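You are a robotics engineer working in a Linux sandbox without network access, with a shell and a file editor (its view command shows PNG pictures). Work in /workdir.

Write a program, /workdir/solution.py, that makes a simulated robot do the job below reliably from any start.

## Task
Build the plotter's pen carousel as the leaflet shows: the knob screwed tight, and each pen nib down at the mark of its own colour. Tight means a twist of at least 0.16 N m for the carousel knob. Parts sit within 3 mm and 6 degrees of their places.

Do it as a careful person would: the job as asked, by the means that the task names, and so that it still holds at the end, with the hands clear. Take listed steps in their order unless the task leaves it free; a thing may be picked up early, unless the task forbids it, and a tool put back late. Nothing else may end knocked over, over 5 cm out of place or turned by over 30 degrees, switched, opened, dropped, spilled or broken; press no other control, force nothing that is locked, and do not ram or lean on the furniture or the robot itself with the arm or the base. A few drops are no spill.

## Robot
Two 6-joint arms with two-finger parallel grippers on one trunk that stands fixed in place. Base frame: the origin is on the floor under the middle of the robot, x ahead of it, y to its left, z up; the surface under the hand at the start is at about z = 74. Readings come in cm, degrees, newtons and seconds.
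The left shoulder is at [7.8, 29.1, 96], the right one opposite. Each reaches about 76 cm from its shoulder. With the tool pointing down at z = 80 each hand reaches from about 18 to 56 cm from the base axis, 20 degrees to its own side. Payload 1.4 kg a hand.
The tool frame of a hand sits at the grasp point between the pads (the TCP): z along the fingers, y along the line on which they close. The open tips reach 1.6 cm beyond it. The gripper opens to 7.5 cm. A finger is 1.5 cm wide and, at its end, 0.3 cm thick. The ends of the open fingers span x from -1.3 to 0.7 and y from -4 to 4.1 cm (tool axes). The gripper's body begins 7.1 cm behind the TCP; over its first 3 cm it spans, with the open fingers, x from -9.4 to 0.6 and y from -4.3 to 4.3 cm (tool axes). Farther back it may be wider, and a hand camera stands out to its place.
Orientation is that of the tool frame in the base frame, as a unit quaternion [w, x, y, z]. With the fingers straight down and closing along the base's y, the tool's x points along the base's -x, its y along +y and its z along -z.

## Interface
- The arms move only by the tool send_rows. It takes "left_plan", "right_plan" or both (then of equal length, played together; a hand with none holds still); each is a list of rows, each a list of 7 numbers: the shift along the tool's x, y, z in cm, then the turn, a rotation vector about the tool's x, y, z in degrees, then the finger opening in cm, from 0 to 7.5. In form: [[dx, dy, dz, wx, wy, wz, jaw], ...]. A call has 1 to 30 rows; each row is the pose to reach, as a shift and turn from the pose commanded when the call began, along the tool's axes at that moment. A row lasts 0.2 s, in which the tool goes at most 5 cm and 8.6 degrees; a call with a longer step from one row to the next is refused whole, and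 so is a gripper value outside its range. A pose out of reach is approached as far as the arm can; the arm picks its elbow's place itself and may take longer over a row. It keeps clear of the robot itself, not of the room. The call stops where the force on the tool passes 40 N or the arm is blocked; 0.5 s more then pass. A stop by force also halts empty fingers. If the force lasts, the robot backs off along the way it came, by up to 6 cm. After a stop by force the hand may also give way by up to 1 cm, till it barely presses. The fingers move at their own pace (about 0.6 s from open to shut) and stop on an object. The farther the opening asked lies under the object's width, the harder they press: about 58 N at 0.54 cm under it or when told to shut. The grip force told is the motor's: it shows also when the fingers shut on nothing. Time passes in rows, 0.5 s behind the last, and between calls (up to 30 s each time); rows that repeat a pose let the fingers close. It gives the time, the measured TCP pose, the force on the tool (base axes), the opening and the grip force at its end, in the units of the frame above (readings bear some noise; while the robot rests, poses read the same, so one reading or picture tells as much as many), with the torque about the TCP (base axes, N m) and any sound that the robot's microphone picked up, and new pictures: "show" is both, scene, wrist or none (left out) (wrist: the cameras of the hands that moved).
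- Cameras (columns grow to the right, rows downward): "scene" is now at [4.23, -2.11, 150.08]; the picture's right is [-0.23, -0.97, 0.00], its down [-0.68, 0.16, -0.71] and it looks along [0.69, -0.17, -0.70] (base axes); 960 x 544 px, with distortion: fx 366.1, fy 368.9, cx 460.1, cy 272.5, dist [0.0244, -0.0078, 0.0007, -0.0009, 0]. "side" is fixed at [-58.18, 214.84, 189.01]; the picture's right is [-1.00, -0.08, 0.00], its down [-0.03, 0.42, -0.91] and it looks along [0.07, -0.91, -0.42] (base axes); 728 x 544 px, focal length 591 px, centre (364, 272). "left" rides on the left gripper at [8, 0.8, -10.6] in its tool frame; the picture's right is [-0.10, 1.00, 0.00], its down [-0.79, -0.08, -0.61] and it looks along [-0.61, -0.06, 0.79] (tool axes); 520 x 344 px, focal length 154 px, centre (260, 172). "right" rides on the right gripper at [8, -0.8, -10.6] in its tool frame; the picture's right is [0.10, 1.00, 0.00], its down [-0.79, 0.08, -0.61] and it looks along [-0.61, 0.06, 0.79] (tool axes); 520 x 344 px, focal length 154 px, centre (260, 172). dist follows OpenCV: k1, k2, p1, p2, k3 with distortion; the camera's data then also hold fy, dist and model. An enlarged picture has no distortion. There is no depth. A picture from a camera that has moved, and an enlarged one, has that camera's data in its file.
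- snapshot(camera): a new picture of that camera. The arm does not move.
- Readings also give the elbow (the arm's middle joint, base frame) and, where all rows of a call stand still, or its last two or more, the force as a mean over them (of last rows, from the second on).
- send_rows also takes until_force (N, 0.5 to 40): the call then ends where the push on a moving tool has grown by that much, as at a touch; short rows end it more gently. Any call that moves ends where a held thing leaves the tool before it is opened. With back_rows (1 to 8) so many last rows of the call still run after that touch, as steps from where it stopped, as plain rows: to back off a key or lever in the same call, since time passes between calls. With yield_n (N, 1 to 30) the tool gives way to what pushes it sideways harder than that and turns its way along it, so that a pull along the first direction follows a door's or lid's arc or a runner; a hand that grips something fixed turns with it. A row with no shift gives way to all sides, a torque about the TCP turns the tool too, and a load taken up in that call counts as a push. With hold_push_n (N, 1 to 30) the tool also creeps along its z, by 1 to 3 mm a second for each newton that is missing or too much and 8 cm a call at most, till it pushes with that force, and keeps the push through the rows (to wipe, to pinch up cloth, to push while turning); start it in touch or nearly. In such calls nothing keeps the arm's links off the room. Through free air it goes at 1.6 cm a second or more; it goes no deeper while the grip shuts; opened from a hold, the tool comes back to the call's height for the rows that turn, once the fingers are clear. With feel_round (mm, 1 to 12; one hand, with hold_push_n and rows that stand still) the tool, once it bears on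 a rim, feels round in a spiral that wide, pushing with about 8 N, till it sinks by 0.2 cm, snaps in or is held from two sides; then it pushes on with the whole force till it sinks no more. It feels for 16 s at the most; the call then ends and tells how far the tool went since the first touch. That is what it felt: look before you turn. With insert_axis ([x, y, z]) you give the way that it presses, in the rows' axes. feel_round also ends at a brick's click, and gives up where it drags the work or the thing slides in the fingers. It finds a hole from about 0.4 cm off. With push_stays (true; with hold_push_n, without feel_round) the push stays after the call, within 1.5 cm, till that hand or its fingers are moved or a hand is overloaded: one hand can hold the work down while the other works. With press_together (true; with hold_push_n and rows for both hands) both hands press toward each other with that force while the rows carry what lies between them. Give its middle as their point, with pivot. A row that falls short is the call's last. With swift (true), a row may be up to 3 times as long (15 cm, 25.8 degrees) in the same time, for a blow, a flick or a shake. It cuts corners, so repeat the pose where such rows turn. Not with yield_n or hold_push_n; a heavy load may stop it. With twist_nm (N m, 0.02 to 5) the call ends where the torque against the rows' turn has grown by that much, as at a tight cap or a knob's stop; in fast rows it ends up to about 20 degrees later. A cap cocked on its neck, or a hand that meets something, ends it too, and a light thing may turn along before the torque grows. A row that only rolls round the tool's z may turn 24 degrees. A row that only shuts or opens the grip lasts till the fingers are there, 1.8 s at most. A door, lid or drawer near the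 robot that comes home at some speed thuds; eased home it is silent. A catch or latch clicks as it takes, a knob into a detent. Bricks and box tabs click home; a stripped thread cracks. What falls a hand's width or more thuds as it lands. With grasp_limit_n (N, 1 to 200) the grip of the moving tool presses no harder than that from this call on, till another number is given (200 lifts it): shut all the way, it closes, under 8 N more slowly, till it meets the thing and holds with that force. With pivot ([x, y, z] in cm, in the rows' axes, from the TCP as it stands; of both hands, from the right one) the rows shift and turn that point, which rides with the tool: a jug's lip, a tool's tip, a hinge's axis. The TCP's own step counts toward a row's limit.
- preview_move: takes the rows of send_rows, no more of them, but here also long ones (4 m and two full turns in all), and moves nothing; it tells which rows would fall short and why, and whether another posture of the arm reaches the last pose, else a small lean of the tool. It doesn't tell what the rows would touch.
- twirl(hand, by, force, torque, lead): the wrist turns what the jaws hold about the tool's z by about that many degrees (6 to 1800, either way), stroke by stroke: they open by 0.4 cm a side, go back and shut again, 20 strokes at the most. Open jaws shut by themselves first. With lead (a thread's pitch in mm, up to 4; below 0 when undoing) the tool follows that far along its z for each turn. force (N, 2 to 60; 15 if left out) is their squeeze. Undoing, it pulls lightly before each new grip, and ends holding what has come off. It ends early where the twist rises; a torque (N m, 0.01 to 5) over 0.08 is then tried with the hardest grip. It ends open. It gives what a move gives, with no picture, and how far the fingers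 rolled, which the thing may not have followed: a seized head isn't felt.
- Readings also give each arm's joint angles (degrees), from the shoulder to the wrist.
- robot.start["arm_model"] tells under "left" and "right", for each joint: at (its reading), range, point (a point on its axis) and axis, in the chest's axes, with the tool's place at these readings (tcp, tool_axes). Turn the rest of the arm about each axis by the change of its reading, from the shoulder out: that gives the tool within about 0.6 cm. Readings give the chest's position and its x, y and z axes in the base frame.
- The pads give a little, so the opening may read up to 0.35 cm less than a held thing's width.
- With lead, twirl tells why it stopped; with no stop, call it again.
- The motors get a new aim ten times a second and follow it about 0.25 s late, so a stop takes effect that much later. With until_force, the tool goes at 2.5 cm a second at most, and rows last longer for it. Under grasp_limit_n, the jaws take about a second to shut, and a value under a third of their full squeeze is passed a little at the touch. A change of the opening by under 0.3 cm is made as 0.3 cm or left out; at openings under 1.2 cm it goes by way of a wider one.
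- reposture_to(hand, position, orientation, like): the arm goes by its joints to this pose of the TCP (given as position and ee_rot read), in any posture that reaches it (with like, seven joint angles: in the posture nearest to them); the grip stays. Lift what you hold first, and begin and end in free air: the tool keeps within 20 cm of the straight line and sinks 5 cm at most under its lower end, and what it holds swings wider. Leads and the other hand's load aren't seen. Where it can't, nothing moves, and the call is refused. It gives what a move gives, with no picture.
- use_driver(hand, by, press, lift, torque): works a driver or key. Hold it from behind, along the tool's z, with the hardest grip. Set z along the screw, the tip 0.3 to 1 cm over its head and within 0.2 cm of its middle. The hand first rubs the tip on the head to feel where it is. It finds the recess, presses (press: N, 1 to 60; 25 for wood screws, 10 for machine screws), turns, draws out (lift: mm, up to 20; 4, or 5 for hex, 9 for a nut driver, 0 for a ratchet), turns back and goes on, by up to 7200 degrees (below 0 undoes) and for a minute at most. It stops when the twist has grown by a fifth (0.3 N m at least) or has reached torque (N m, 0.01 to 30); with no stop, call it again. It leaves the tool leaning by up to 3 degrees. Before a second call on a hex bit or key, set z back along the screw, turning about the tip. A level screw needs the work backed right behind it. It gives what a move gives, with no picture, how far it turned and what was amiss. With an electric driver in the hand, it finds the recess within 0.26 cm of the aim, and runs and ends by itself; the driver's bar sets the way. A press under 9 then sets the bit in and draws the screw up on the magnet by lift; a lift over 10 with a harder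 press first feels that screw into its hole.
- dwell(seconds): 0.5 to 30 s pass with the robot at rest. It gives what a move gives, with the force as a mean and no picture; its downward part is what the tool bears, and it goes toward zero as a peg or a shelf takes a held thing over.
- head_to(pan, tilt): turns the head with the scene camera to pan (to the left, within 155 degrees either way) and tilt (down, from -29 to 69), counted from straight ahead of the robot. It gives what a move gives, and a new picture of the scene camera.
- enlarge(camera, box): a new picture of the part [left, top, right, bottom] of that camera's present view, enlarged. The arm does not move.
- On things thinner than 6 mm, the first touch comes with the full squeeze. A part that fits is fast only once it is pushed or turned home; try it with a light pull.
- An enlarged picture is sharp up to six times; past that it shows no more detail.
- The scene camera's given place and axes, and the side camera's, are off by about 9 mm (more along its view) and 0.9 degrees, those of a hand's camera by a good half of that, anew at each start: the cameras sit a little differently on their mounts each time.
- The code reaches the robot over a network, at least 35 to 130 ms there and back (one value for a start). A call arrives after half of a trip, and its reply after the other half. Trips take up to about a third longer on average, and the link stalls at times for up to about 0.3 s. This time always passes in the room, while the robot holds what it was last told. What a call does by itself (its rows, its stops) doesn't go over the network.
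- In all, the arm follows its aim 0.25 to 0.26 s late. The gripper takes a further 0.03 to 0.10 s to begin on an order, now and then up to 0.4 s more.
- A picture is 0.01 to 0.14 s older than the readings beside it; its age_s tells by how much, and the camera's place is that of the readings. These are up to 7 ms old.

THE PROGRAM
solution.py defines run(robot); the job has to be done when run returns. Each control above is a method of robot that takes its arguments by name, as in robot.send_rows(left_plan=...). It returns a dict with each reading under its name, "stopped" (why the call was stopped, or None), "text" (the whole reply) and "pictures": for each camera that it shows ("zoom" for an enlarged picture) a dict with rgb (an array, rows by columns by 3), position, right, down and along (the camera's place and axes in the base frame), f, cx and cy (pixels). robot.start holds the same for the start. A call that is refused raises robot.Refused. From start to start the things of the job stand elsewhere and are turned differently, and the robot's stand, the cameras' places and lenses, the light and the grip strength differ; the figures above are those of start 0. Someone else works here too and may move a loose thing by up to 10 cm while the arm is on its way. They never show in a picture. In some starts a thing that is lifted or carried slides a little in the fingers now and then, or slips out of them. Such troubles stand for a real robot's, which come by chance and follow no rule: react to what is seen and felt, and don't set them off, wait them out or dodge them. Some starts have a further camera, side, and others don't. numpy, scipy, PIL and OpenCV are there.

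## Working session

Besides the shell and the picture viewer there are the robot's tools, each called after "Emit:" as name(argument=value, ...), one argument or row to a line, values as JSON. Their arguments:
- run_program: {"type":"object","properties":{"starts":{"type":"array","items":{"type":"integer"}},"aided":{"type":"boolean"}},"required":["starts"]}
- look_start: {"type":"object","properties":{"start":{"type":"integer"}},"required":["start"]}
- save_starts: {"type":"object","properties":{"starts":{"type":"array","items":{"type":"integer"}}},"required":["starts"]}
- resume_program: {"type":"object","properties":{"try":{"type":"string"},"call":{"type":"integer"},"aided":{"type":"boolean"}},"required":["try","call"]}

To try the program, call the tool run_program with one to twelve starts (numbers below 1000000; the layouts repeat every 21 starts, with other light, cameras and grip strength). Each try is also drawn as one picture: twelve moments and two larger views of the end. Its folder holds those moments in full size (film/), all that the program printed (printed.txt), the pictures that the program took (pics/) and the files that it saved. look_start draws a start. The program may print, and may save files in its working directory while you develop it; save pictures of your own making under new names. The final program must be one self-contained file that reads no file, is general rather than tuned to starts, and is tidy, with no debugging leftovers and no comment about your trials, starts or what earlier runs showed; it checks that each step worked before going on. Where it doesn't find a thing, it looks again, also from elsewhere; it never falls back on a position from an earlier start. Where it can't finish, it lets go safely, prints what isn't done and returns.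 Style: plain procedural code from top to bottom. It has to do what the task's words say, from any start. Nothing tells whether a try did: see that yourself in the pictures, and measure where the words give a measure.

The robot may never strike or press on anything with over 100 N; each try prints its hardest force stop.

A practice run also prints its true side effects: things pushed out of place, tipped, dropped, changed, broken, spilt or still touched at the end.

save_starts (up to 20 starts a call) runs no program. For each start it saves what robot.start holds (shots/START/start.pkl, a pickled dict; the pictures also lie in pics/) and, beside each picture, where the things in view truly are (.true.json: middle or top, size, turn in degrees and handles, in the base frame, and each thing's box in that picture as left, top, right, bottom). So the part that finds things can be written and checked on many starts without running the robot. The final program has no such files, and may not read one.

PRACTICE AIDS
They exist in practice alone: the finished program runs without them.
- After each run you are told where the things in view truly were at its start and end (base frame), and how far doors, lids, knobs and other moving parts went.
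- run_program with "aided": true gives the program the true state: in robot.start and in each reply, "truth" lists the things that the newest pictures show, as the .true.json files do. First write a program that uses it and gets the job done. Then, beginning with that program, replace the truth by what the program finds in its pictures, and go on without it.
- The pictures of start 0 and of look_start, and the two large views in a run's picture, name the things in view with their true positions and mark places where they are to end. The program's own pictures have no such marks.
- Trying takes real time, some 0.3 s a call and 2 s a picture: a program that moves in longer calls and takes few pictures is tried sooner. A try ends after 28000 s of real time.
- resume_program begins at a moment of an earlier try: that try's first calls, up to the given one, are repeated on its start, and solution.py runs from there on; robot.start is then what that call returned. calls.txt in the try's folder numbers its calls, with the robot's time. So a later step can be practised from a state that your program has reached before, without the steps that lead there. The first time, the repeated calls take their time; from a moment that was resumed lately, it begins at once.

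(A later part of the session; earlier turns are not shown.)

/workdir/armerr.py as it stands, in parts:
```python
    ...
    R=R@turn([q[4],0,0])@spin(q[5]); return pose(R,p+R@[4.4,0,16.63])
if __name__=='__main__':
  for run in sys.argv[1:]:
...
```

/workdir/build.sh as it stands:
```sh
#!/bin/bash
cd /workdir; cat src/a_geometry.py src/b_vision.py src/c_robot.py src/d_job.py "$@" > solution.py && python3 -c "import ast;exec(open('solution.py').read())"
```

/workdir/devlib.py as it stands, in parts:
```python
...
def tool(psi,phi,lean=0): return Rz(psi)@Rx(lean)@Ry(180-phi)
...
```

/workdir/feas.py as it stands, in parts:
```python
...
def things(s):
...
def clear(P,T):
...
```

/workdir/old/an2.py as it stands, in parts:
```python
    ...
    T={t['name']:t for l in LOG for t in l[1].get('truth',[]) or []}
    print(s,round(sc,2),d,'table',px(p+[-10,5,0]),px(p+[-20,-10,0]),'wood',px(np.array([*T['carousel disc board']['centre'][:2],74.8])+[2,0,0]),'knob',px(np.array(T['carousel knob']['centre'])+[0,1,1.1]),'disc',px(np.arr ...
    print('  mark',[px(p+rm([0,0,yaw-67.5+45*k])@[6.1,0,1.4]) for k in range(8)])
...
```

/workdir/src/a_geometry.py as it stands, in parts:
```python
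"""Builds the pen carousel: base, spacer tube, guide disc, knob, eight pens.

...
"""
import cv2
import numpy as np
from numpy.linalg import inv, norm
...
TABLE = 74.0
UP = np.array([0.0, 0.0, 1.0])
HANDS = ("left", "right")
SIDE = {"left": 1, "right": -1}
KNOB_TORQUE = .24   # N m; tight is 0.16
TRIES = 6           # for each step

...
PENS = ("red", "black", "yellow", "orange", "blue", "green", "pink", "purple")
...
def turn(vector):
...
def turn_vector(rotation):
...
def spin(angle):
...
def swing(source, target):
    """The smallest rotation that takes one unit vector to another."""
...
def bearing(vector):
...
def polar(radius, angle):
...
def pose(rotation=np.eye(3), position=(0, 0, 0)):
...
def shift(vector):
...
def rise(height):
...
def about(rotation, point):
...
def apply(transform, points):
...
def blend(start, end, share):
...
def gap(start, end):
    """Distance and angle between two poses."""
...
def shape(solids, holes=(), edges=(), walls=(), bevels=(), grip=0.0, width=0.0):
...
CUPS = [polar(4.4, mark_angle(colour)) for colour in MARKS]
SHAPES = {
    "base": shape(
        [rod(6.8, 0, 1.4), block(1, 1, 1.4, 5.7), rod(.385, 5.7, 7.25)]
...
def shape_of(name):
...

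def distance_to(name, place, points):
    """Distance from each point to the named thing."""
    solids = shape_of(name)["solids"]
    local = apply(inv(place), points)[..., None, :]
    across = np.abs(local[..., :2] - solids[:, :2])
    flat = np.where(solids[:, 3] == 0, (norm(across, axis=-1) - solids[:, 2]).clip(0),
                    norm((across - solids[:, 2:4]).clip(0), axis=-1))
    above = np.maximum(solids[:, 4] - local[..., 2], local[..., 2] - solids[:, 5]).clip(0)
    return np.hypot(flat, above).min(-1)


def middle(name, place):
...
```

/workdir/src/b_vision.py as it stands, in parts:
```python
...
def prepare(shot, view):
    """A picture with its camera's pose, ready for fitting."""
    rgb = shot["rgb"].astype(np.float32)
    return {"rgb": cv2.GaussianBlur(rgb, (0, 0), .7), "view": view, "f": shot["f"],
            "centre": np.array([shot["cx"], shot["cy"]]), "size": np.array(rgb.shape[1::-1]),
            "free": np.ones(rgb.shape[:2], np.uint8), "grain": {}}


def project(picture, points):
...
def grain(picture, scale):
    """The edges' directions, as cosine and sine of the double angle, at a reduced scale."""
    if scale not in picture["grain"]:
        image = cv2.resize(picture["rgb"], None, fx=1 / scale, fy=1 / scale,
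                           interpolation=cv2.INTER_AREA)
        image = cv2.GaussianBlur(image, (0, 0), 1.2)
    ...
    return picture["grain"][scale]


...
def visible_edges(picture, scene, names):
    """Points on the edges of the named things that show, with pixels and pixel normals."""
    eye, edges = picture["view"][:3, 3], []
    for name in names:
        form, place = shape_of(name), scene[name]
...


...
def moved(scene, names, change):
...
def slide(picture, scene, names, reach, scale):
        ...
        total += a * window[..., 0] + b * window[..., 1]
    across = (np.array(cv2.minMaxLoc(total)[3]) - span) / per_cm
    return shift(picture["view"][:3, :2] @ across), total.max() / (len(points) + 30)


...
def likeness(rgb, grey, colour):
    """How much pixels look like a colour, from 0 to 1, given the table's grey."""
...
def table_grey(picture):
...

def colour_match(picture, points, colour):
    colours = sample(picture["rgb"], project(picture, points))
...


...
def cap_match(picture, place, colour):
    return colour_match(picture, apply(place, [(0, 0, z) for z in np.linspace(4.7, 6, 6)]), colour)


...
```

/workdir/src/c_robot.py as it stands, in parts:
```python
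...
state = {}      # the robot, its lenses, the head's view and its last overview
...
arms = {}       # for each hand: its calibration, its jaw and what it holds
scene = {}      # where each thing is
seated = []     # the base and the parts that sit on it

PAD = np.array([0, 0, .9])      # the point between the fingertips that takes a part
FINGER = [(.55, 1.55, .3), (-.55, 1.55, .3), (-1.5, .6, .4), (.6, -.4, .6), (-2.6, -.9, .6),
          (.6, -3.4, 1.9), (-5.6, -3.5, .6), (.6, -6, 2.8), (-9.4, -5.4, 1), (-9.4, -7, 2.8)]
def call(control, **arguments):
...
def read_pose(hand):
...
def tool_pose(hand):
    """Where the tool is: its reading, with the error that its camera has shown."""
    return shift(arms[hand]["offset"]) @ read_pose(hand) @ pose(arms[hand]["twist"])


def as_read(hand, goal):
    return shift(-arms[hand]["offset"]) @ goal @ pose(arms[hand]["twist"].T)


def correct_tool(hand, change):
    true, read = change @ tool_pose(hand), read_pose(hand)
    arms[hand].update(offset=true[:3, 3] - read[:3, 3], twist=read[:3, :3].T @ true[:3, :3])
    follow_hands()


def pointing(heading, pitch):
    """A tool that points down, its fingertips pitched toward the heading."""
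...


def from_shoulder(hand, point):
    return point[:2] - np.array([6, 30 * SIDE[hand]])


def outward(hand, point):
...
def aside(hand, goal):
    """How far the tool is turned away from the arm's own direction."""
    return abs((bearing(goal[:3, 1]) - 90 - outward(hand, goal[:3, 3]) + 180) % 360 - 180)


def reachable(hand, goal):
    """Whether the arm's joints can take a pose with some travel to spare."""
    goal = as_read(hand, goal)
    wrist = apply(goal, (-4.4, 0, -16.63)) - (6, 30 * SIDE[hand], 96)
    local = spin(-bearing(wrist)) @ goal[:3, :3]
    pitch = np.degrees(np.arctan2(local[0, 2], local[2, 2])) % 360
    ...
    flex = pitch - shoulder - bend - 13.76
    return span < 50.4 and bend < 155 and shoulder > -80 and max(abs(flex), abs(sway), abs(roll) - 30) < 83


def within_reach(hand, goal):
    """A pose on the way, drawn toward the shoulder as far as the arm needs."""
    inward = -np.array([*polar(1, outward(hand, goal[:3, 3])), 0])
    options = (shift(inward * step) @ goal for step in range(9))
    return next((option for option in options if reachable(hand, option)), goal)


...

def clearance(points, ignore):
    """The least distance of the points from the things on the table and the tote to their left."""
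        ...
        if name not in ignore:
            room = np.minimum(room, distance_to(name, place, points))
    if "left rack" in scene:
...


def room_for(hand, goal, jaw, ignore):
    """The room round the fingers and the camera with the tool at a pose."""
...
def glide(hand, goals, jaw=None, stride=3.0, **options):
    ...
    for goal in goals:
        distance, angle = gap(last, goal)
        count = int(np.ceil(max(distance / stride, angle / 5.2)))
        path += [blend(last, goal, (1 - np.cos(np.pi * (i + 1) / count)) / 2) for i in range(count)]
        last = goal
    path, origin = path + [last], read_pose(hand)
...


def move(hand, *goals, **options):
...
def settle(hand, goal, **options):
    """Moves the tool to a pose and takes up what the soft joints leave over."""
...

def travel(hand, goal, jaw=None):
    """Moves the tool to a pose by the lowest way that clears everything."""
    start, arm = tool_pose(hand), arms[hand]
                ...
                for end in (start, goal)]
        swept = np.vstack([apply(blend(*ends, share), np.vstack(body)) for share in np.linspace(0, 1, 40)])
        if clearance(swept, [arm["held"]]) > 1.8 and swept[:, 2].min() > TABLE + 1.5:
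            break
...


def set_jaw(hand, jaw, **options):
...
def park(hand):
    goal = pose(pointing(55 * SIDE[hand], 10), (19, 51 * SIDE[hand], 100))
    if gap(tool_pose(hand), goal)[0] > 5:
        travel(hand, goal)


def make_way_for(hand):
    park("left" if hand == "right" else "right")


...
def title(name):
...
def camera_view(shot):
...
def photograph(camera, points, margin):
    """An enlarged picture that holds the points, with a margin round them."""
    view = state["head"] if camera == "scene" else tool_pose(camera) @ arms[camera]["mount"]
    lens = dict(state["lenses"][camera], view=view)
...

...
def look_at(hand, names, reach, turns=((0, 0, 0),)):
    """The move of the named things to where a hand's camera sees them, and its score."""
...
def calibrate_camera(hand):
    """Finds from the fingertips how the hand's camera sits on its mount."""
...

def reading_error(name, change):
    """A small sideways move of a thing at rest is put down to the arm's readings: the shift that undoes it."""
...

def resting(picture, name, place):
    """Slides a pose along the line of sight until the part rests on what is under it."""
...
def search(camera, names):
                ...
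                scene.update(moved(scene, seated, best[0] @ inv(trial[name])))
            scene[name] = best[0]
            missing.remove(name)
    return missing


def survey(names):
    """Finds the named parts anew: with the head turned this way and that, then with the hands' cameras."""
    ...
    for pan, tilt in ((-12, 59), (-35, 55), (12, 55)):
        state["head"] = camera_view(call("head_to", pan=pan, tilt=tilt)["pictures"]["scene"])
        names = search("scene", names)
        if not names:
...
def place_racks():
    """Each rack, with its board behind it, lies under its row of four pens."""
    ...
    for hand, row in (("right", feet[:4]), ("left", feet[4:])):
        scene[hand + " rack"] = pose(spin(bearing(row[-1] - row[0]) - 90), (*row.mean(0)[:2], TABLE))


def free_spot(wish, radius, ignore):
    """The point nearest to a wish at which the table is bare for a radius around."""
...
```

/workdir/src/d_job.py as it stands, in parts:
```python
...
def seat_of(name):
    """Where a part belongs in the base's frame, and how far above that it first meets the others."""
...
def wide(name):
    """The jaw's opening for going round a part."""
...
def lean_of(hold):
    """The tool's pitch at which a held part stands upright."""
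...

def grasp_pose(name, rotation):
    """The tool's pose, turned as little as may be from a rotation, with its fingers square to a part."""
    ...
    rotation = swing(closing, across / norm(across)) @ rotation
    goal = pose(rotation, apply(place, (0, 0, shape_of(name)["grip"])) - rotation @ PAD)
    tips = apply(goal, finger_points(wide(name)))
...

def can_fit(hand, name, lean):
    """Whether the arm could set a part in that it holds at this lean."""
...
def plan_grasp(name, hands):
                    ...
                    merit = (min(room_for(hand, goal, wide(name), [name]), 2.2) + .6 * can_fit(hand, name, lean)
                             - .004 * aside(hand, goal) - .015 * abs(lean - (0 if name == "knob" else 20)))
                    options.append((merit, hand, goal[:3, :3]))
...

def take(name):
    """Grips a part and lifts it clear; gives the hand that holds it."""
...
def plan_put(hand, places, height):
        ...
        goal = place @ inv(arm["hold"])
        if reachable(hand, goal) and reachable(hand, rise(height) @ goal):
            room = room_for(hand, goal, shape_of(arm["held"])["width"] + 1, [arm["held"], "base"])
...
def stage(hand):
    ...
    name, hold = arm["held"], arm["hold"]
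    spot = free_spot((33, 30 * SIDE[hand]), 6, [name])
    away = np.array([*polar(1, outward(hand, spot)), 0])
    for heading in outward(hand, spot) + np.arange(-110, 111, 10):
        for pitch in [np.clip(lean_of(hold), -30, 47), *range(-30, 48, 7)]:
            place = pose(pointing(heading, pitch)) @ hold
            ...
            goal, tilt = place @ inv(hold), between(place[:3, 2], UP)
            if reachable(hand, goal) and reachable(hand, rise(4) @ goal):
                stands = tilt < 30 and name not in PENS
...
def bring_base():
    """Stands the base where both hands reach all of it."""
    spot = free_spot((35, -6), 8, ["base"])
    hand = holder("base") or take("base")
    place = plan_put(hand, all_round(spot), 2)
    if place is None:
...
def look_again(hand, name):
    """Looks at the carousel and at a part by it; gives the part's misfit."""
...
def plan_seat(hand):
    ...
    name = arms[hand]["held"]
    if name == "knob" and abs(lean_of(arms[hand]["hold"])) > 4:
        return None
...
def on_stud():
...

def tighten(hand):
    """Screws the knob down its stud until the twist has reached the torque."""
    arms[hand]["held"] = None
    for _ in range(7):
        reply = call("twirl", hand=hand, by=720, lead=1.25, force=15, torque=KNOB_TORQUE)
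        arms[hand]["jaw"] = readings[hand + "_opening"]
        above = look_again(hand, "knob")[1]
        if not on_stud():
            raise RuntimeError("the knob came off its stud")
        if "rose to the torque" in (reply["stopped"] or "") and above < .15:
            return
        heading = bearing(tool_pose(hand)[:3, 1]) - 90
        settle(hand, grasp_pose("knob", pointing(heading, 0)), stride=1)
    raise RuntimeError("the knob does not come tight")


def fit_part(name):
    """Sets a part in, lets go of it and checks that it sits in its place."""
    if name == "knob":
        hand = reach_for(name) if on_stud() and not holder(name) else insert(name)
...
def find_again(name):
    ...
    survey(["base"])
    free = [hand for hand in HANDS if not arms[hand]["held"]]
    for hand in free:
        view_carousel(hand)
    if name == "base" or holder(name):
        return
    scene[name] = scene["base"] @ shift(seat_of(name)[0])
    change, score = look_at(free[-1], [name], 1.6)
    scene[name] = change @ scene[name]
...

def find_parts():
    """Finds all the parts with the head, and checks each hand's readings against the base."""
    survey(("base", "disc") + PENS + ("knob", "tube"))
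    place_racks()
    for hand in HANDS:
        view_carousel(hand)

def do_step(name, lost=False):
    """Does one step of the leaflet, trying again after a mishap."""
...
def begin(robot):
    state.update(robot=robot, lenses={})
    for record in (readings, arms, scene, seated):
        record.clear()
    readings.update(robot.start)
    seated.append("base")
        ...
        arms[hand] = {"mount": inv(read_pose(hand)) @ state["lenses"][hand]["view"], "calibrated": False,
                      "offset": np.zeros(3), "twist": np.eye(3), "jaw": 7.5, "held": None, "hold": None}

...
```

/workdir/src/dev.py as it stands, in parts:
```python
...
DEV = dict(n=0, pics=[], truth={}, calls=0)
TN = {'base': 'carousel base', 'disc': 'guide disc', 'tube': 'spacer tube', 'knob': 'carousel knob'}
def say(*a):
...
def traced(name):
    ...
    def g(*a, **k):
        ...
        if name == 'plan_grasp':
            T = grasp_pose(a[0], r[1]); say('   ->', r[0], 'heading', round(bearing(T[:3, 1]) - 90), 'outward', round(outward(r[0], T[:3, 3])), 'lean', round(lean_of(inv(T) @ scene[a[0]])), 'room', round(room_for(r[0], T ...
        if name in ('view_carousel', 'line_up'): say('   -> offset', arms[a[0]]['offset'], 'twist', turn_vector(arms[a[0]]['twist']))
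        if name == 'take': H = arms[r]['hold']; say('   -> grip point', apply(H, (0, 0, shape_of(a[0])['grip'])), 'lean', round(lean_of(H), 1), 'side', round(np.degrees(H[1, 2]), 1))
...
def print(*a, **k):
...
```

```bash
cd /workdir && cp -r src old/src_v2 && python3 - <<'E'
import re
def sub(path, old, new, n=1):
    s=open(path).read()
    assert s.count(old)>=1, (path, old)
    assert n!=1 or s.count(old)==1, (path, 'many', old)
    open(path,'w').write(s.replace(old,new))
A,B,C,D='src/a_geometry.py','src/b_vision.py','src/c_robot.py','src/d_job.py'

# ---- geometry
sub(A,'''def distance_to(name, place, points):
    """Distance from each point to the named thing."""''','''def distance_to(name, place, points, grow=0.0):
    """Distance from each point to the named thing, grown sideways."""''')
sub(A,'''    flat = np.where(solids[:, 3] == 0, (norm(across, axis=-1) - solids[:, 2]).clip(0),
                    norm((across - solids[:, 2:4]).clip(0), axis=-1))''','''    flat = np.where(solids[:, 3] == 0, norm(across, axis=-1) - solids[:, 2],
                    norm((across - solids[:, 2:4]).clip(0), axis=-1))''')
sub(A,"return np.hypot(flat, above).min(-1)","return np.hypot((flat - grow).clip(0), above).min(-1)")

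# ---- vision
sub(B,'''"free": np.ones(rgb.shape[:2], np.uint8), "grain": {}}''','''"free": np.ones(rgb.shape[:2], np.uint8), "maps": {}}''')
sub(B,'picture["grain"]','picture["maps"]',0)
sub(B,'''    """Points on the edges of the named things that show, with pixels and pixel normals."""
    eye, edges = picture["view"][:3, 3], []
    for name in names:''','''    """Points on the edges that show of the first named thing and the disc, with pixels and normals."""
    eye, edges = picture["view"][:3, 3], []
    names = [name for name in names if name in (names[0], "disc")]
    for name in names:''')
sub(B,'''    across = (np.array(cv2.minMaxLoc(total)[3]) - span) / per_cm
''','''    if names[0] in PENS:
        field = np.pad(colour_map(picture, names[0], scale), (span, span + 1))
        caps = project(picture, apply(scene[names[0]], CAP)).clip(0, picture["size"] - 1)
        total *= .4 + .6 * np.mean([field[v:v + 2 * span + 1, u:u + 2 * span + 1]
                                    for u, v in (caps / scale).astype(int)], 0)
    across = (np.array(cv2.minMaxLoc(total)[3]) - span) / per_cm
''')
sub(B,'''def colour_match(picture, points, colour):''','''def colour_map(picture, colour, scale):
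    if (colour, scale) not in picture["maps"]:
        image = np.sqrt(likeness(picture["rgb"], table_grey(picture), colour))
        picture["maps"][colour, scale] = cv2.resize(image, None, fx=1 / scale, fy=1 / scale,
                                                    interpolation=cv2.INTER_AREA)
    return picture["maps"][colour, scale]


def colour_match(picture, points, colour):''')
sub(B,"apply(place, [(0, 0, z) for z in np.linspace(4.7, 6, 6)])","apply(place, CAP)")
sub(A,'''SHAPES = {
''','''CAP = [(0, 0, z) for z in np.linspace(4.7, 6, 6)]   # points within a pen's coloured cap
SHAPES = {
''')

# ---- robot
sub(C,'''seated = []     # the base and the parts that sit on it
''','''seated = []     # the base and the parts that sit on it
by_head = set()  # the things that only the head's camera has placed so far

SHOULDER = {hand: np.array([6, 30 * SIDE[hand], 96]) for hand in HANDS}''')
sub(C,'''    return shift(arms[hand]["offset"]) @ read_pose(hand) @ pose(arms[hand]["twist"])''','''    return rise(-arms[hand]["sag"]) @ read_pose(hand) @ pose(arms[hand]["twist"])''')
sub(C,'''    return shift(-arms[hand]["offset"]) @ goal @ pose(arms[hand]["twist"].T)''','''    return rise(arms[hand]["sag"]) @ goal @ pose(arms[hand]["twist"].T)''')
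sub(C,'''arms[hand].update(offset=true[:3, 3] - read[:3, 3], twist''','''arms[hand].update(sag=read[2, 3] - true[2, 3], twist''')
sub(C,'''def pointing(heading''','''def correct_head(error):
    """Shifts the head's views sideways, with all that they alone have placed."""
    change = shift(error * (1, 1, 0))
    state["head error"] = change @ state["head error"]
    state["overview"]["view"] = change @ state["overview"]["view"]
    scene.update(moved(scene, by_head, change))


def pointing(heading''')
sub(C,"return point[:2] - np.array([6, 30 * SIDE[hand]])","return (point - SHOULDER[hand])[:2]")
sub(C,'''    return abs((bearing(goal[:3, 1]) - 90 - outward(hand, goal[:3, 3]) + 180) % 360 - 180)
''','''    return (bearing(goal[:3, 1]) - 90 - outward(hand, goal[:3, 3]) + 180) % 360 - 180


def arc(hand, start, end, shares):
    """Poses on the way from one to another, going round the arm's shoulder."""
    sweep, roll = outward(hand, end[:3, 3]) - outward(hand, start[:3, 3]), aside(hand, end) - aside(hand, start)

    def swung(place, share):
        return about(spin(share * sweep), SHOULDER[hand]) @ about(spin(share * roll), place[:3, 3]) @ place

    return [swung(blend(start, swung(end, -1), share), share) for share in shares]
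''')
sub(C,'''    """Whether the arm's joints can take a pose with some travel to spare."""
    goal = as_read(hand, goal)
    wrist = apply(goal, (-4.4, 0, -16.63)) - (6, 30 * SIDE[hand], 96)
''','''    """Whether the arm can take a pose, clear of the trunk and with some travel to spare."""
    goal = as_read(hand, goal)
    wrist = apply(goal, (-4.4, 0, -16.63)) - SHOULDER[hand]
    if min(norm(from_shoulder(hand, goal[:3, 3])) - 24, norm(wrist[:2]) - 19.5,
           norm((wrist + SHOULDER[hand])[:2]) - 23) < 0:
        return False
''')
sub(C,"span < 50.4 and","span < 51 and")
sub(C,'''    """A pose on the way, drawn toward the shoulder as far as the arm needs."""
    inward = -np.array([*polar(1, outward(hand, goal[:3, 3])), 0])
    options = (shift(inward * step) @ goal for step in range(9))''','''    """A pose on the way, drawn toward the shoulder or away from it as far as the arm needs."""
    away = np.array([*polar(1, outward(hand, goal[:3, 3])), 0])
    options = (shift(away * step) @ goal for step in sorted(np.arange(-8, 8, .5), key=abs))''')
sub(C,'''def clearance(points, ignore):''','''def clearance(points, ignore, grow=0.0):''')
sub(C,"distance_to(name, place, points))","distance_to(name, place, points, grow))")
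sub(C,'''        distance, angle = gap(last, goal)
        count = int(np.ceil(max(distance / stride, angle / 5.2)))
        path += [blend(last, goal, (1 - np.cos(np.pi * (i + 1) / count)) / 2) for i in range(count)]
''','''        way = arc(hand, last, goal, np.linspace(0, 1, 9))
        distance, angle = 8 * np.max([gap(*piece) for piece in zip(way, way[1:])], 0)
        count = int(np.ceil(max(distance / stride, angle / 5.2)))
        path += arc(hand, last, goal, (1 - np.cos(np.linspace(0, np.pi, count + 1)[1:])) / 2)
''')
sub(C,'''def travel(hand, goal, jaw=None):
    """Moves the tool to a pose by the lowest way that clears everything."""''','''def fly(hand, goal, jaw=None):
    """Moves the tool to a pose by the lowest way that clears all the things."""''')
sub(C,'''        swept = np.vstack([apply(blend(*ends, share), np.vstack(body)) for share in np.linspace(0, 1, 40)])
        if clearance(swept, [arm["held"]]) > 1.8 and''','''        swept = np.vstack([apply(place, np.vstack(body)) for place in arc(hand, *ends, np.linspace(0, 1, 40))])
        if clearance(swept, [arm["held"]], 1.2) > 1.8 and''')
sub(C,'''    goal = pose(pointing(55 * SIDE[hand], 10), (19, 51 * SIDE[hand], 100))
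    if gap(tool_pose(hand), goal)[0] > 5:
        travel(hand, goal)


def make_way_for(hand):
    park("left" if hand == "right" else "right")
''','''    goal = pose(pointing(55 * SIDE[hand], 10), (22, 54 * SIDE[hand], 100))
    if gap(tool_pose(hand), goal)[0] > 5:
        fly(hand, goal)


def travel(hand, goal, jaw=None):
    """Takes the other hand out of the way, and this one to a pose."""
    park("left" if hand == "right" else "right")
    fly(hand, goal, jaw)
''')
s=open(C).read()
a=s.index("def reading_error"); b=s.index("def resting")
s=s[:a]+'''def note_sighting(names, change):
    """Moves things to where a hand has seen them. A small miss of the head's tells its error."""
    name = names[0]
    miss = middle(name, change @ scene[name]) - middle(name, scene[name])
    scene.update(moved(scene, names, change))
    if name in by_head:
        by_head.remove(name)
        if norm(miss[:2]) < (4 if name == "base" else 2):
            correct_head(miss)


def sight_base(hand, reach):
    """Looks at the carousel, which stands level on the table, and corrects the hand's pose by it."""
    change, score = look_at(hand, seated, reach)
    if score < .5:
        wider = look_at(hand, seated, 4, [(0, 0, yaw) for yaw in range(-18, 19, 6)])
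        change, score = max((change, score), wider, key=lambda fit: fit[1])
    if score < .4:
        raise RuntimeError("the base is not where it was")
    untwist = swing(change[:3, :3] @ scene["base"][:3, 2], UP)
    if reach > 1 and norm(turn_vector(change[:3, :3])) < 8:
        untwist = swing(scene["base"][:3, 2], UP) @ change[:3, :3].T
    level = about(untwist, tool_pose(hand)[:3, 3])
    level = rise(TABLE - (level @ change @ scene["base"])[2, 3]) @ level
    note_sighting(seated, level @ change)
    correct_tool(hand, level)


def sight_part(hand, name, reach):
    """Updates the place of a part, loose or held, from a hand's camera."""
    change, score = look_at(hand, [name], reach)
    if score < .45:
        leans = [(*polar(tilt, angle), 0) for tilt in (9, 20) for angle in range(0, 360, 60)]
        wider = look_at(hand, [name], reach + 2, [(0, 0, 0)] + leans)
        change, score = max((change, score), wider, key=lambda fit: fit[1])
    if score < .33:
        raise RuntimeError(f"the {title(name)} is not where it was")
    note_sighting([name], change)
    if arms[hand]["held"] == name:
        arms[hand]["hold"] = inv(tool_pose(hand)) @ scene[name]


def view_carousel(hand):
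    """Takes a hand to where its camera shows the whole carousel, and looks at it."""
    if not arms[hand]["calibrated"]:
        calibrate_camera(hand)
    centre = scene["base"][:3, 3]
    heading, back = outward(hand, centre), max(4, norm(from_shoulder(hand, centre)) - 50)
    goal = pose(pointing(heading, 25), (*(centre[:2] - polar(back, heading)), TABLE + 15))
    travel(hand, within_reach(hand, goal), 7.5)
    sight_base(hand, 3)


'''+s[b:]
open(C,'w').write(s)
sub(C,'''            scene[name] = best[0]
            missing.remove(name)
''','''            scene[name] = best[0]
            missing.remove(name)
            (by_head.add if camera == "scene" else by_head.discard)(name)
''')
sub(C,'''        state["head"] = camera_view(call("head_to", pan=pan, tilt=tilt)["pictures"]["scene"])
''','''        state["head"] = camera_view(call("head_to", pan=pan, tilt=tilt)["pictures"]["scene"])
''')
sub(C,'''view = state["head"] if camera == "scene" else''','''view = state["head error"] @ state["head"] if camera == "scene" else''')
sub(C,'''            make_way_for(hand)
            point = np.array([34, y, TABLE + 24])''','''            point = np.array([38, y, TABLE + 24])''')
sub(C,'''(*row.mean(0)[:2], TABLE))
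''','''(*row.mean(0)[:2], TABLE))
        by_head.add(hand + " rack")
''')
# ---- job
sub(D,'''    make_way_for(hand)
''','')
sub(D,"* aside(hand, goal)","* abs(aside(hand, goal))",0)
sub(D,'''    state.update(robot=robot, lenses={})
    for record in (readings, arms, scene, seated):
        record.clear()
''','''    for record in (readings, arms, scene, seated, by_head):
        record.clear()
    state.update({"robot": robot, "lenses": {}, "head error": np.eye(4)})
''')
sub(D,'"offset": np.zeros(3), "twist"','"sag": 0.0, "twist"')
E
./build.sh && echo ok
```

```text
ok
```

```bash
cd /workdir && python3 - <<'E'
def sub(path, old, new, n=1):
    s=open(path).read()
    assert s.count(old)>=1, (path, old)
    assert n!=1 or s.count(old)==1, (path, 'many', old)
    open(path,'w').write(s.replace(old,new))
def between(path,a,b,new):
    s=open(path).read(); i=s.index(a); j=s.index(b,i); open(path,'w').write(s[:i]+new+s[j:])
A,B,C,D='src/a_geometry.py','src/b_vision.py','src/c_robot.py','src/d_job.py'
between(D,"def can_fit","def take(",'''def suits(name, lean):
    """Whether a part held at this lean can be seen and set in; the knob is turned about the tool."""
    return abs(lean) < {"knob": 3.5, "tube": 42}.get(name, 63)


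def can_fit(hand, name, lean):
    """Whether the arm could set a part in that it holds at this lean."""
    if name == "base":
        return True
    point = apply(scene["base"], seat_of(name)[0]) + UP * shape_of(name)["grip"]
    goals = (pose(pointing(outward(hand, point) + off, lean), point) for off in (0, -40, 40))
    return suits(name, lean) and any(can_lift(hand, goal, 8) for goal in goals)


def can_lift(hand, goal, height):
    return reachable(hand, goal) and reachable(hand, rise(height) @ goal)


def plan_grasp(name, hands):
    """The hand and the tool's rotation that take a part with the most room."""
    point, options = middle(name, scene[name]), []
    for hand in hands:
        for heading in outward(hand, point) + np.arange(-84, 85, 6):
            for pitch in (*range(-30, 35, 5), *range(35, 58, 2)):
                rotation = pointing(heading, pitch)
                goal = grasp_pose(name, rotation)
                if between(rotation[:, 1], goal[:3, 1]) < (4 if name == "base" else 28) and can_lift(hand, goal, 4.6):
                    lean, room = lean_of(inv(goal) @ scene[name]), room_for(hand, goal, wide(name), [name])
                    merit = (min(room, 2.2) + 2 * min(room, 1) + .6 * can_fit(hand, name, lean)
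                             - .004 * abs(aside(hand, goal)) - .015 * abs(lean - (0 if name == "knob" else 20)))
                    options.append((merit, hand, goal[:3, :3]))
    if not options:
        raise RuntimeError(f"the {title(name)} is out of reach")
    return max(options, key=lambda option: option[0])[1:]


def sight(hand, name, reach):
    if name == "base":
        sight_base(hand, reach)
    else:
        sight_part(hand, name, reach)


def hover(hand, name, rotation):
    """Looks at a part from a safe height over its grip."""
    for height in range(6, 15):
        goal = within_reach(hand, rise(height) @ grasp_pose(name, rotation))
        if room_for(hand, goal, 7.5, []) > 2.2:
            break
    travel(hand, goal, 7.5)
    sight(hand, name, 3)


def reach_for(name):
    """Brings a hand's open fingers round a part, by eye; gives the hand."""
    hand, rotation = plan_grasp(name, HANDS)
    hover(hand, name, rotation)
    goal = grasp_pose(name, rotation)
    if not can_lift(hand, goal, 4.6) or room_for(hand, goal, wide(name), [name]) < 1.5:
        hand, rotation = plan_grasp(name, HANDS)
        hover(hand, name, rotation)
    settle(hand, rise(2.8) @ grasp_pose(name, rotation), jaw=wide(name), until_force=TOUCH)
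    sight(hand, name, .7)
    settle(hand, rise(2.6) @ grasp_pose(name, rotation))
    settle(hand, grasp_pose(name, rotation), until_force=TOUCH)
    return hand


''')
sub(A,'''TRIES = 6 ''','''TOUCH = 20          # N; ends a move among the parts
TRIES = 6 ''')
sub(D,"if reachable(hand, goal) and reachable(hand, rise(height) @ goal):","if can_lift(hand, goal, height):")
sub(D,"if reachable(hand, goal) and reachable(hand, rise(4) @ goal):","if can_lift(hand, goal, 4):")
sub(D,'''    if name == "knob" and abs(lean_of(arms[hand]["hold"])) > 4:''','''    if not suits(name, lean_of(arms[hand]["hold"])):''')
sub(D,'''spot = free_spot((33, 30 * SIDE[hand]), 6, [name])''','''spot = free_spot((36, {"left": 14, "right": -25}[hand]), 6, [name])''')
sub(D,'''[np.clip(lean_of(hold), -30, 47), *range(-30, 48, 7)]''','''[np.clip(lean_of(hold), -30, 50), *range(-30, 51, 5)]''')
between(D,"def tighten","def fit_part",'''def tighten(hand):
    """Screws the knob down its stud, two strokes at a time, until the twist has reached the torque."""
    arms[hand]["held"] = None
    rotation = pointing(bearing(tool_pose(hand)[:3, 1]) - 90, 0)
    for _ in range(25):
        reply = call("twirl", hand=hand, by=240, lead=1.25, force=15, torque=KNOB_TORQUE)
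        set_jaw(hand, wide("knob"))
        move(hand, pose(rotation, tool_pose(hand)[:3, 3]))
        above = look_again(hand, "knob")[1]
        if not on_stud():
            raise RuntimeError("the knob came off its stud")
        if "rose to the torque" in (reply["stopped"] or "") and above < .15:
            return
        settle(hand, rise(-.25) @ grasp_pose("knob", rotation), until_force=TOUCH)
        set_jaw(hand, SHAPES["knob"]["width"] + 1)
    raise RuntimeError("the knob does not come tight")


''')
sub(D,'''    """Stands the base where both hands reach all of it."""
''','''    """Stands the base where both hands reach all of it."""
    if "base" in by_head:
        view_with_free_hands()
''')
sub(D,'''    free = [hand for hand in HANDS if not arms[hand]["held"]]
    for hand in free:
        view_carousel(hand)
''','''    hand = view_with_free_hands()
''')
sub(D,"look_at(free[-1], [name], 1.6)","look_at(hand, [name], 1.6)")
between(D,"def find_parts","def do_step",'')
sub(D,'''        find_parts()
''','''        survey(("base", "disc") + PENS + ("knob", "tube"))
        place_racks()
''')
sub(C,'''def resting(''','''def view_with_free_hands():
    """Checks the free hands against the carousel, the nearer one last; gives that one."""
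    free = sorted((hand for hand in HANDS if not arms[hand]["held"]),
                  key=lambda hand: -norm(from_shoulder(hand, scene["base"][:3, 3])))
    for hand in free:
        view_carousel(hand)
    return free[-1]


def resting(''')
E
cat > plantest.py <<'E'
import json,glob,sys,time,pickle
exec(''.join(open(f'/workdir/src/{n}.py').read() for n in 'a_geometry b_vision c_robot d_job'.split()))
np.set_printoptions(precision=1,suppress=True,linewidth=200)
class R: start=pickle.load(open('/workdir/shots/0/start.pkl','rb'))
begin(R)
def truth(s):
    T={}
    for f in glob.glob(f'/workdir/shots/{s}/pics/*.true.json'):
        d=json.load(open(f))
        for t in (d if isinstance(d,list) else d.get('things',d)): T[t['name']]=t
    return T
def load(s):
    T=truth(s); scene.clear()
    for hand,b in (('right','carousel knob board'),('left','carousel disc board')):
        yaw=T[b]['yaw']+90; c=np.array(T[b]['centre'][:2])-polar(6.4,yaw)
        scene[hand+' rack']=pose(spin(yaw),(*c,TABLE))
        for i,n in enumerate(PENS[:4] if hand=='right' else PENS[4:]):
            scene[n]=pose(np.eye(3),(*(c+polar(4.4*(i-1.5),yaw+90)),75.9))
    scene['base']=shift((35,-6,74))
    for n,k in (('tube','spacer tube'),('disc','guide disc'),('knob','carousel knob')):
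        t=T[k]; b=T['carousel disc board' if n=='disc' else 'carousel knob board']; d=np.array(t['centre'][:2])-b['centre'][:2]
        l=spin(-b['yaw']-90)[:2,:2]@d; a=b['yaw']+90+(0 if l[0]/9.5>abs(l[1])/10 else 90*np.sign(l[1]))
        Rm=turn([*polar(t['tilt'],a+90),0]); scene[n]=pose(Rm,np.array(t['centre'])-Rm@shape_of(n)['middle'])
    return T
def report(n):
    try:
        h,r=plan_grasp(n,HANDS); g=grasp_pose(n,r)
        return f"{n} r{norm(from_shoulder(h,g[:3,3])):.0f} {h[0]} aside{aside(h,g):.0f} pitch{between(g[:3,2],-UP):.0f} lean{lean_of(inv(g)@scene[n]):.0f} room{room_for(h,g,wide(n),[n]):.1f}"
    except RuntimeError as e: return str(e)
if __name__=='__main__':
    for s in range(20):
        T=load(s); t0=time.time(); o=[report('tube')]; del scene['tube']; o+=[report('disc'),report('knob')]
        print(s,T['carousel knob board']['centre'][:2],T['carousel knob board']['yaw']+90,T['carousel disc board']['centre'][:2],'|',' | '.join(o),f'{time.time()-t0:.0f}s')
E
./build.sh && python3 plantest.py
```

```text
0 [54.5, -39.3] -2.0 [53.3, 20.4] | tube r53 r aside-6 pitch20 lean20 room2.4 | disc r55 l aside-18 pitch20 lean20 room2.3 | knob r58 r aside18 pitch30 lean30 room2.3 2s
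1 [54.8, -36.4] 5.0 [54.6, 18.5] | tube r58 r aside-24 pitch25 lean25 room2.3 | disc r53 l aside-12 pitch20 lean20 room2.6 | knob r53 r aside0 pitch15 lean15 room2.9 2s
2 [55.0, -38.6] 5.0 [52.6, 17.9] | tube r59 r aside25 pitch46 lean41 room2.4 | disc r57 l aside-24 pitch25 lean25 room2.4 | knob r56 r aside-42 pitch25 lean25 room2.5 2s
3 [52.6, -47.2] -1.0 [52.7, 8.7] | tube r50 r aside0 pitch20 lean20 room3.0 | disc r59 l aside-24 pitch30 lean30 room3.3 | knob r64 r aside29 pitch47 lean110 room2.4 2s
4 [53.4, -42.4] 1.0 [53.9, 14.9] | tube r50 r aside0 pitch20 lean20 room2.8 | disc r55 l aside18 pitch20 lean20 room2.3 | knob r54 r aside0 pitch15 lean15 room2.5 3sTraceback (most recent call last):
  File "/workdir/plantest.py", line 32, in <module>
    T=load(s); t0=time.time(); o=[report('tube')]; del scene['tube']; o+=[report('disc'),report('knob')]
  File "/workdir/plantest.py", line 15, in load
    yaw=T[b]['yaw']+90; c=np.array(T[b]['centre'][:2])-polar(6.4,yaw)
        ~^^^
KeyError: 'carousel disc board'
```

```bash
cd /workdir && python3 - <<'E'
s=open('plantest.py').read()
s=s.replace("T=truth(s); scene.clear()\n","T=truth(s); scene.clear()\n    T.setdefault('carousel disc board',dict(centre=[T['carousel knob board']['centre'][0],T['guide disc']['centre'][1],76.6],yaw=-90))\n")
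s=s.replace("for s in range(20):","for s in range(5,20):")
open('plantest.py','w').write(s)
E
python3 plantest.py
```

```text
5 [52.3, -40.5] 10.0 [52.3, 8.9] | tube r49 r aside6 pitch20 lean20 room2.4 | disc r54 l aside-24 pitch20 lean20 room2.2 | knob r58 r aside-12 pitch25 lean25 room2.3 3s
6 [58.2, -36.2] 4.0 [58.4, 18.0] | tube r63 r aside-33 pitch52 lean64 room1.3 | disc r58 l aside18 pitch30 lean30 room2.4 | knob r57 r aside0 pitch25 lean25 room2.6 2s
7 [53.6, -49.7] 5.0 [54.8, 8.6] | tube r53 r aside0 pitch20 lean20 room2.7 | disc r54 l aside-60 pitch20 lean20 room1.8 | knob r60 r aside-30 pitch35 lean35 room2.7 2s
8 [54.1, -51.1] -14.0 [54.0, 8.9] | tube r56 r aside-42 pitch25 lean25 room3.2 | disc r59 r aside0 pitch30 lean30 room3.3 | knob r60 r aside42 pitch37 lean37 room2.9 2s
9 [53.7, -49.1] -12.0 [53.4, 8.0] | tube r63 r aside-34 pitch50 lean61 room1.8 | disc r62 l aside-18 pitch37 lean43 room2.6 | knob r52 r aside0 pitch15 lean15 room3.5 2s
10 [53.6, -37.1] -2.0 [52.4, 17.2] | tube r59 r aside19 pitch38 lean34 room2.7 | disc r54 l aside-6 pitch20 lean20 room2.3 | knob r53 r aside0 pitch15 lean15 room2.4 2s
11 [52.8, -42.0] -3.0 [55.3, 15.3] | tube r53 r aside-2 pitch23 lean23 room3.2 | disc r57 l aside0 pitch25 lean25 room1.9 | knob r61 r aside11 pitch35 lean125 room1.4 2s
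12 [52.7, -40.3] -15.0 [53.9, 17.8] | tube r57 r aside24 pitch25 lean25 room2.6 | disc r53 l aside-12 pitch20 lean20 room2.4 | knob r55 r aside18 pitch20 lean20 room2.2 2s
13 [59.0, -42.0] -1.0 [58.4, 13.0] | tube r66 r aside-38 pitch47 lean60 room2.1 | disc r65 l aside-30 pitch47 lean47 room2.3 | knob r57 r aside0 pitch25 lean25 room2.8 1s
14 [54.3, -38.6] 5.0 [54.1, 17.3] | tube r49 r aside0 pitch20 lean20 room2.6 | disc r58 l aside-6 pitch25 lean25 room2.4 | knob r53 r aside0 pitch15 lean15 room2.4 3s
15 [53.6, -42.2] -1.0 [53.6, 12.6] | tube r52 r aside0 pitch20 lean20 room2.5 | disc r58 l aside0 pitch25 lean25 room2.3 | knob r52 r aside0 pitch15 lean15 room3.6 2sTraceback (most recent call last):
  File "/workdir/plantest.py", line 33, in <module>
    T=load(s); t0=time.time(); o=[report('tube')]; del scene['tube']; o+=[report('disc'),report('knob')]
  File "/workdir/plantest.py", line 14, in load
    T.setdefault('carousel disc board',dict(centre=[T['carousel knob board']['centre'][0],T['guide disc']['centre'][1],76.6],yaw=-90))
                                                    ~^^^^^^^^^^^^^^^^^^^^^^^
KeyError: 'carousel knob board'
```

```bash
cd /workdir && cat > plan2.py <<'E'
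exec(open('plantest.py').read().split("if __name__")[0])
def board(hand,bx,by):
    scene.clear(); scene['base']=shift((35,-6,74)); c=np.array([bx-6.4,by])
    scene[hand+' rack']=pose(np.eye(3),(*c,TABLE))
    for i,n in enumerate(PENS[:4]): scene[n]=shift((c[0],c[1]+4.4*(i-1.5),75.9))
def cell(n):
    try:
        h,r=plan_grasp(n,HANDS); g=grasp_pose(n,r); return f"{room_for(h,g,wide(n),[n]):4.1f}/{between(g[:3,2],-UP):2.0f}"
    except RuntimeError: return '  --   '
for n,tilt,by in (('tube',0,-40),('tube',20,-40),('tube',20,-49),('knob',0,-45),('disc',0,9),('disc',0,18)):
    print(n,tilt,by)
    for dx in (4,7,9,11):
        row=[]
        for dy in (-12,-7,-2,3,8):
            board('left' if n=='disc' else 'right',59,by); Rm=turn([0,tilt,0]); z={'tube':76.2 if not tilt else 75.9,'knob':76,'disc':75.7}[n]
            scene[n]=pose(Rm,np.array([59+dx,by+dy,z])-Rm@shape_of(n)['middle']); row.append(cell(n))
        print('  x',59+dx,*row,flush=True)
E
python3 plan2.py
```

```text
tube 0 -40
  x 63  2.3/35  2.3/30  2.1/30  2.2/30  2.8/25
  x 66  3.3/41  2.2/41  2.3/49  2.8/37  2.7/30
  x 68  3.4/45  2.2/47  1.8/45  2.3/41  3.0/35
  x 70  2.4/51  2.1/49  2.1/49  2.9/47  2.2/39
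tube 20 -40
  x 63  3.3/35  2.1/30  1.7/25  2.4/41  2.7/25
  x 66  3.2/41  2.5/49  0.4/35  2.4/48  2.9/36
  x 68  3.1/47  1.9/49  0.3/37  1.9/48  2.6/40
  x 70  2.1/51  1.3/51  1.1/52  1.6/54  3.1/45
tube 20 -49
  x 63  2.9/45  1.6/49  1.7/30  2.2/39  2.2/25
  x 66  1.6/53  0.4/57  0.3/54  2.4/50  2.9/36
  x 68  0.4/57  0.0/47  0.3/54  2.2/50  3.0/40
  x 70  0.0/57  0.2/53  0.5/52  1.5/52  2.3/43
knob 0 -45
  x 63  2.5/39  2.4/39  2.1/30  2.6/30  2.6/25
  x 66  2.3/45  2.4/49  2.7/47  2.5/37  2.6/30
  x 68  2.2/51  1.6/51  2.1/49  3.4/43  2.7/35
  x 70  0.8/57  1.6/51  2.1/49  3.0/45  3.1/41
disc 0 9
  x 63  3.3/37  3.3/41  2.2/49  1.8/30  1.9/25
  x 66  3.3/43  2.7/49  2.1/45  1.0/37  1.3/35
  x 68  3.2/47  1.7/53  1.9/49  1.0/41  1.1/37
  x 70  1.7/53  0.8/53  1.4/51  1.4/45  0.8/41
disc 0 18
  x 63  2.7/37  2.6/39  2.0/35  2.5/25  1.9/25
  x 66  2.5/45  2.8/45  2.4/41  1.1/35  1.6/30
  x 68  2.7/49  2.3/47  2.6/43  1.5/37  1.1/35
  x 70  1.3/49  1.9/49  2.3/47  1.4/43  1.1/49
```

```bash
cd /workdir && cat > plan3.py <<'E'
exec(open('plan2.py').read().split("for n,tilt,by")[0])
for tilt,z in ((0,76.2),(20,75.9)):
    n='tube'; board('right',59,-40); Rm=turn([0,tilt,0]); scene[n]=pose(Rm,np.array([68,-42,z])-Rm@shape_of(n)['middle'])
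    print('     ',*[f'{a:4d}' for a in range(-66,67,6)])
    for pitch in range(30,62,3):
        row=[]
        for a in range(-66,67,6):
            g=grasp_pose(n,pointing(outward('right',scene[n][:3,3])+a,pitch))
            row.append(f"{room_for('right',g,wide(n),[n]):4.1f}" if can_lift('right',g,4.6) else '   .')
        print(f'{pitch:5d}',*row)
E
python3 plan3.py
```

```text
       -66  -60  -54  -48  -42  -36  -30  -24  -18  -12   -6    0    6   12   18   24   30   36   42   48   54   60   66
   30    .    .    .    .    .    .    .    .    .    .    .    .    .    .    .    .    .    .    .    .    .    .    .
   33    .    .    .    .    .    .    .    .    .    .    .    .    .    .    .    .    .    .    .    .    .    .    .
   36    .    .    .    .    .    .    .    .    .  0.0  0.0  0.4  0.3  0.2    .    .    .    .    .    .    .    .    .
   39    .    .    .    .    .    .    .  0.8  0.5  0.0  0.0  0.2  0.1  0.0  0.0  0.0    .    .    .    .    .    .    .
   42    .    .    .    .    .  0.6  0.1  0.0  0.0  0.0  0.0  0.0  0.0  0.0  0.0  0.0  0.0  0.0    .    .    .    .    .
   45    .    .    .    .  1.8  0.5  0.0  0.0  0.0  0.0  0.0  0.0  0.0  0.0  0.0  0.0  0.0  0.0  1.1    .    .    .    .
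   48    .    .    .    .  1.7  0.5  0.0  0.0  0.0  0.0  0.0  0.0  0.0  0.0  0.0  0.0  0.0  0.0  1.1    .    .    .    .
   51    .    .    .  1.7  1.6  0.5  0.0  0.0  0.0  0.0  0.0  0.0  0.0  0.0  0.0  0.0  0.0  0.0  0.9  1.7    .    .    .
   54    .    .    .  1.0  0.9  0.5  0.0  0.0  0.0  0.0  0.0  0.0  0.0  0.0  0.0  0.0  0.0  0.0  0.9  0.9    .    .    .
   57    .    .  0.4  0.3  0.2  0.1  0.0  0.0  0.0  0.0  0.0  0.0  0.0  0.0  0.0  0.0  0.0  0.0  0.2  0.3  0.8    .    .
   60    .    . -0.1 -0.1 -0.1 -0.1 -0.1 -0.1 -0.1 -0.1 -0.1 -0.1 -0.1 -0.1 -0.1 -0.1 -0.1 -0.1 -0.1 -0.1 -0.1    .    .
       -66  -60  -54  -48  -42  -36  -30  -24  -18  -12   -6    0    6   12   18   24   30   36   42   48   54   60   66
   30    .    .    .    .    .    .    .    .    .    .    .    .    .    .    .    .    .    .    .    .    .    .    .
   33    .    .    .    .    .    .    .    .    .    .    .    .    .    .    .    .    .    .    .    .    .    .    .
   36    .    .    .    .    .    .    .    .    .    .    .  0.4  0.1    .    .    .    .    .    .    .    .    .    .
   39    .    .    .    .    .    .    .    .    .  0.0  0.0  0.0  0.0  0.0  0.0    .    .    .    .    .    .    .    .
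   42    .    .    .    .    .    .    .  0.0  0.0  0.0  0.0  0.0  0.0  0.0  0.0  0.0    .    .    .    .    .    .    .
   45    .    .    .    .    .    .    .  0.0  0.0  0.0  0.0  0.0  0.0  0.0  0.0  0.0  0.0    .    .    .    .    .    .
   48    .    .    .    .    .    .  0.0  0.0  0.0  0.0  0.0  0.0  0.0  0.0  0.0  0.0  0.0  0.0    .    .    .    .    .
   51    .    .    .    .    .  0.1  0.0  0.0  0.0  0.0  0.0  0.0  0.0  0.0  0.0  0.0  0.0  0.0    .    .    .    .    .
   54    .    .    .    .    .  0.0  0.0  0.0  0.0  0.0  0.0  0.0  0.0  0.0  0.0  0.0  0.0  0.0  0.2    .    .    .    .
   57    .    .    .    .  0.0  0.0  0.0  0.0  0.0  0.0  0.0  0.0  0.0  0.0  0.0  0.0  0.0  0.0  0.0    .    .    .    .
   60    .    .    .    . -0.3 -0.3 -0.3 -0.3 -0.4 -0.4 -0.4 -0.4 -0.4 -0.4 -0.4 -0.4 -0.4 -0.5 -0.5 -0.5    .    .    .
```

```bash
cd /workdir && cat > ed.py <<'E'
def sub(path, old, new, n=1):
    s=open(path).read()
    assert s.count(old)>=1, (path, old)
    assert n!=1 or s.count(old)==1, (path, 'many', old)
    open(path,'w').write(s.replace(old,new))
def span(path,a,b,new):
    s=open(path).read(); i=s.index(a); j=s.index(b,i) if b else len(s); open(path,'w').write(s[:i]+new+s[j:])
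A,B,C,D='src/a_geometry.py','src/b_vision.py','src/c_robot.py','src/d_job.py'
E
python3 - <<'E'
from ed import *
span(D,"def grasp_pose","    goal = pose(rotation, apply",'''def grasp_pose(name, rotation, square=True):
    """The tool's pose for gripping a part: turned from a rotation, if asked, till its fingers are square to it."""
    place, closing = scene[name], rotation[:, 1]
    if name == "base":
        across = max((place[:3, :3] @ spin(90 * i)[:, 0] for i in range(4)), key=closing.dot)
    else:
        across = closing - place[:3, 2] * (closing @ place[:3, 2])
    if square:
        rotation = swing(closing, across / norm(across)) @ rotation
''')
span(D,"def plan_grasp","def sight(",'''def plan_grasp(name):
    """The hand and the grip that take a part with the most room. A leaning tube rights itself in the grip."""
    point, options = middle(name, scene[name]), []
    squares = (True, False) if name == "tube" and 8 < between(scene[name][:3, 2], UP) < 30 else (True,)
    pitches = (*range(-30, 35, 5), *range(35, 58, 2))
    for hand, off, pitch, square in product(HANDS, range(-84, 85, 6), pitches, squares):
        rotation = pointing(outward(hand, point) + off, pitch)
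        goal = grasp_pose(name, rotation, square)
        if between(rotation[:, 1], goal[:3, 1]) < (4 if name == "base" else 28) and can_lift(hand, goal, 4.6):
            lean, room = lean_of(inv(goal) @ scene[name]), room_for(hand, goal, wide(name), [name])
            merit = (min(room, 2.2) + 2 * min(room, 1) + .6 * can_fit(hand, name, lean) + .7 * square
                     - .004 * abs(off) - .015 * abs(lean - (0 if name == "knob" else 20)))
            options.append((merit, hand, (goal[:3, :3], square)))
    if not options:
        raise RuntimeError(f"the {title(name)} is out of reach")
    return max(options, key=lambda option: option[0])[1:]


''')
span(D,"def hover","def take(",'''def hover(name):
    """Looks at a part from a safe height over the best grip on it; gives the hand and the grip."""
    hand, grip = plan_grasp(name)
    for height in range(6, 15):
        goal = within_reach(hand, rise(height) @ grasp_pose(name, *grip))
        if room_for(hand, goal, 7.5, []) > 2.2:
            break
    travel(hand, goal, 7.5)
    sight(hand, name, 3)
    return hand, grip


def reach_for(name):
    """Brings a hand's open fingers round a part, by eye; gives the hand."""
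    hand, grip = hover(name)
    goal = grasp_pose(name, *grip)
    if not can_lift(hand, goal, 4.6) or room_for(hand, goal, wide(name), [name]) < 1.5:
        hand, grip = hover(name)
    settle(hand, rise(2.8) @ grasp_pose(name, *grip), jaw=wide(name), until_force=TOUCH)
    sight(hand, name, .7)
    settle(hand, rise(2.6) @ grasp_pose(name, *grip))
    settle(hand, grasp_pose(name, *grip), until_force=TOUCH)
    return hand


''')
sub(A,"import cv2\n","from itertools import product\n\nimport cv2\n")
s=open('plantest.py').read().replace("h,r=plan_grasp(n,HANDS); g=grasp_pose(n,r)","h,r=plan_grasp(n); g=grasp_pose(n,*r)"); open('plantest.py','w').write(s)
s=open('plan2.py').read().replace("h,r=plan_grasp(n,HANDS); g=grasp_pose(n,r)","h,r=plan_grasp(n); g=grasp_pose(n,*r)").replace("(('tube',0,-40),('tube',20,-40),('tube',20,-49),('knob',0,-45),('disc',0,9),('disc',0,18))","(('tube',20,-40),('tube',20,-49))"); open('plan2.py','w').write(s)
sub('src/dev.py',"T = grasp_pose(a[0], r[1]); say('   ->', r[0],","T = grasp_pose(a[0], *r[1]); say('   ->', r[0], r[1][1], 'pitch', round(between(T[:3, 2], -UP)),")
sub('src/dev.py',"'   -> offset', arms[a[0]]['offset']","'   -> sag', round(arms[a[0]]['sag'], 2), 'head', state['head error'][:2, 3]")
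E
python3 plan2.py
```

```text
tube 20 -40
  x 63  3.3/35  2.1/30  1.7/25  3.2/30  2.7/25
  x 66  3.2/41  2.5/49  2.1/43  2.4/48  2.9/36
  x 68  3.1/47  1.9/49  1.9/47  1.9/48  2.6/40
  x 70  2.1/51  1.3/51  1.8/49  1.6/54  3.1/45
tube 20 -49
  x 63  2.9/45  1.6/49  1.7/30  2.2/39  2.2/25
  x 66  1.6/53  1.2/49  2.4/47  2.4/50  2.9/36
  x 68  0.4/57  0.8/53  1.3/51  2.2/50  3.0/40
  x 70  0.0/57  0.8/53  1.3/51  2.4/47  2.3/43
```

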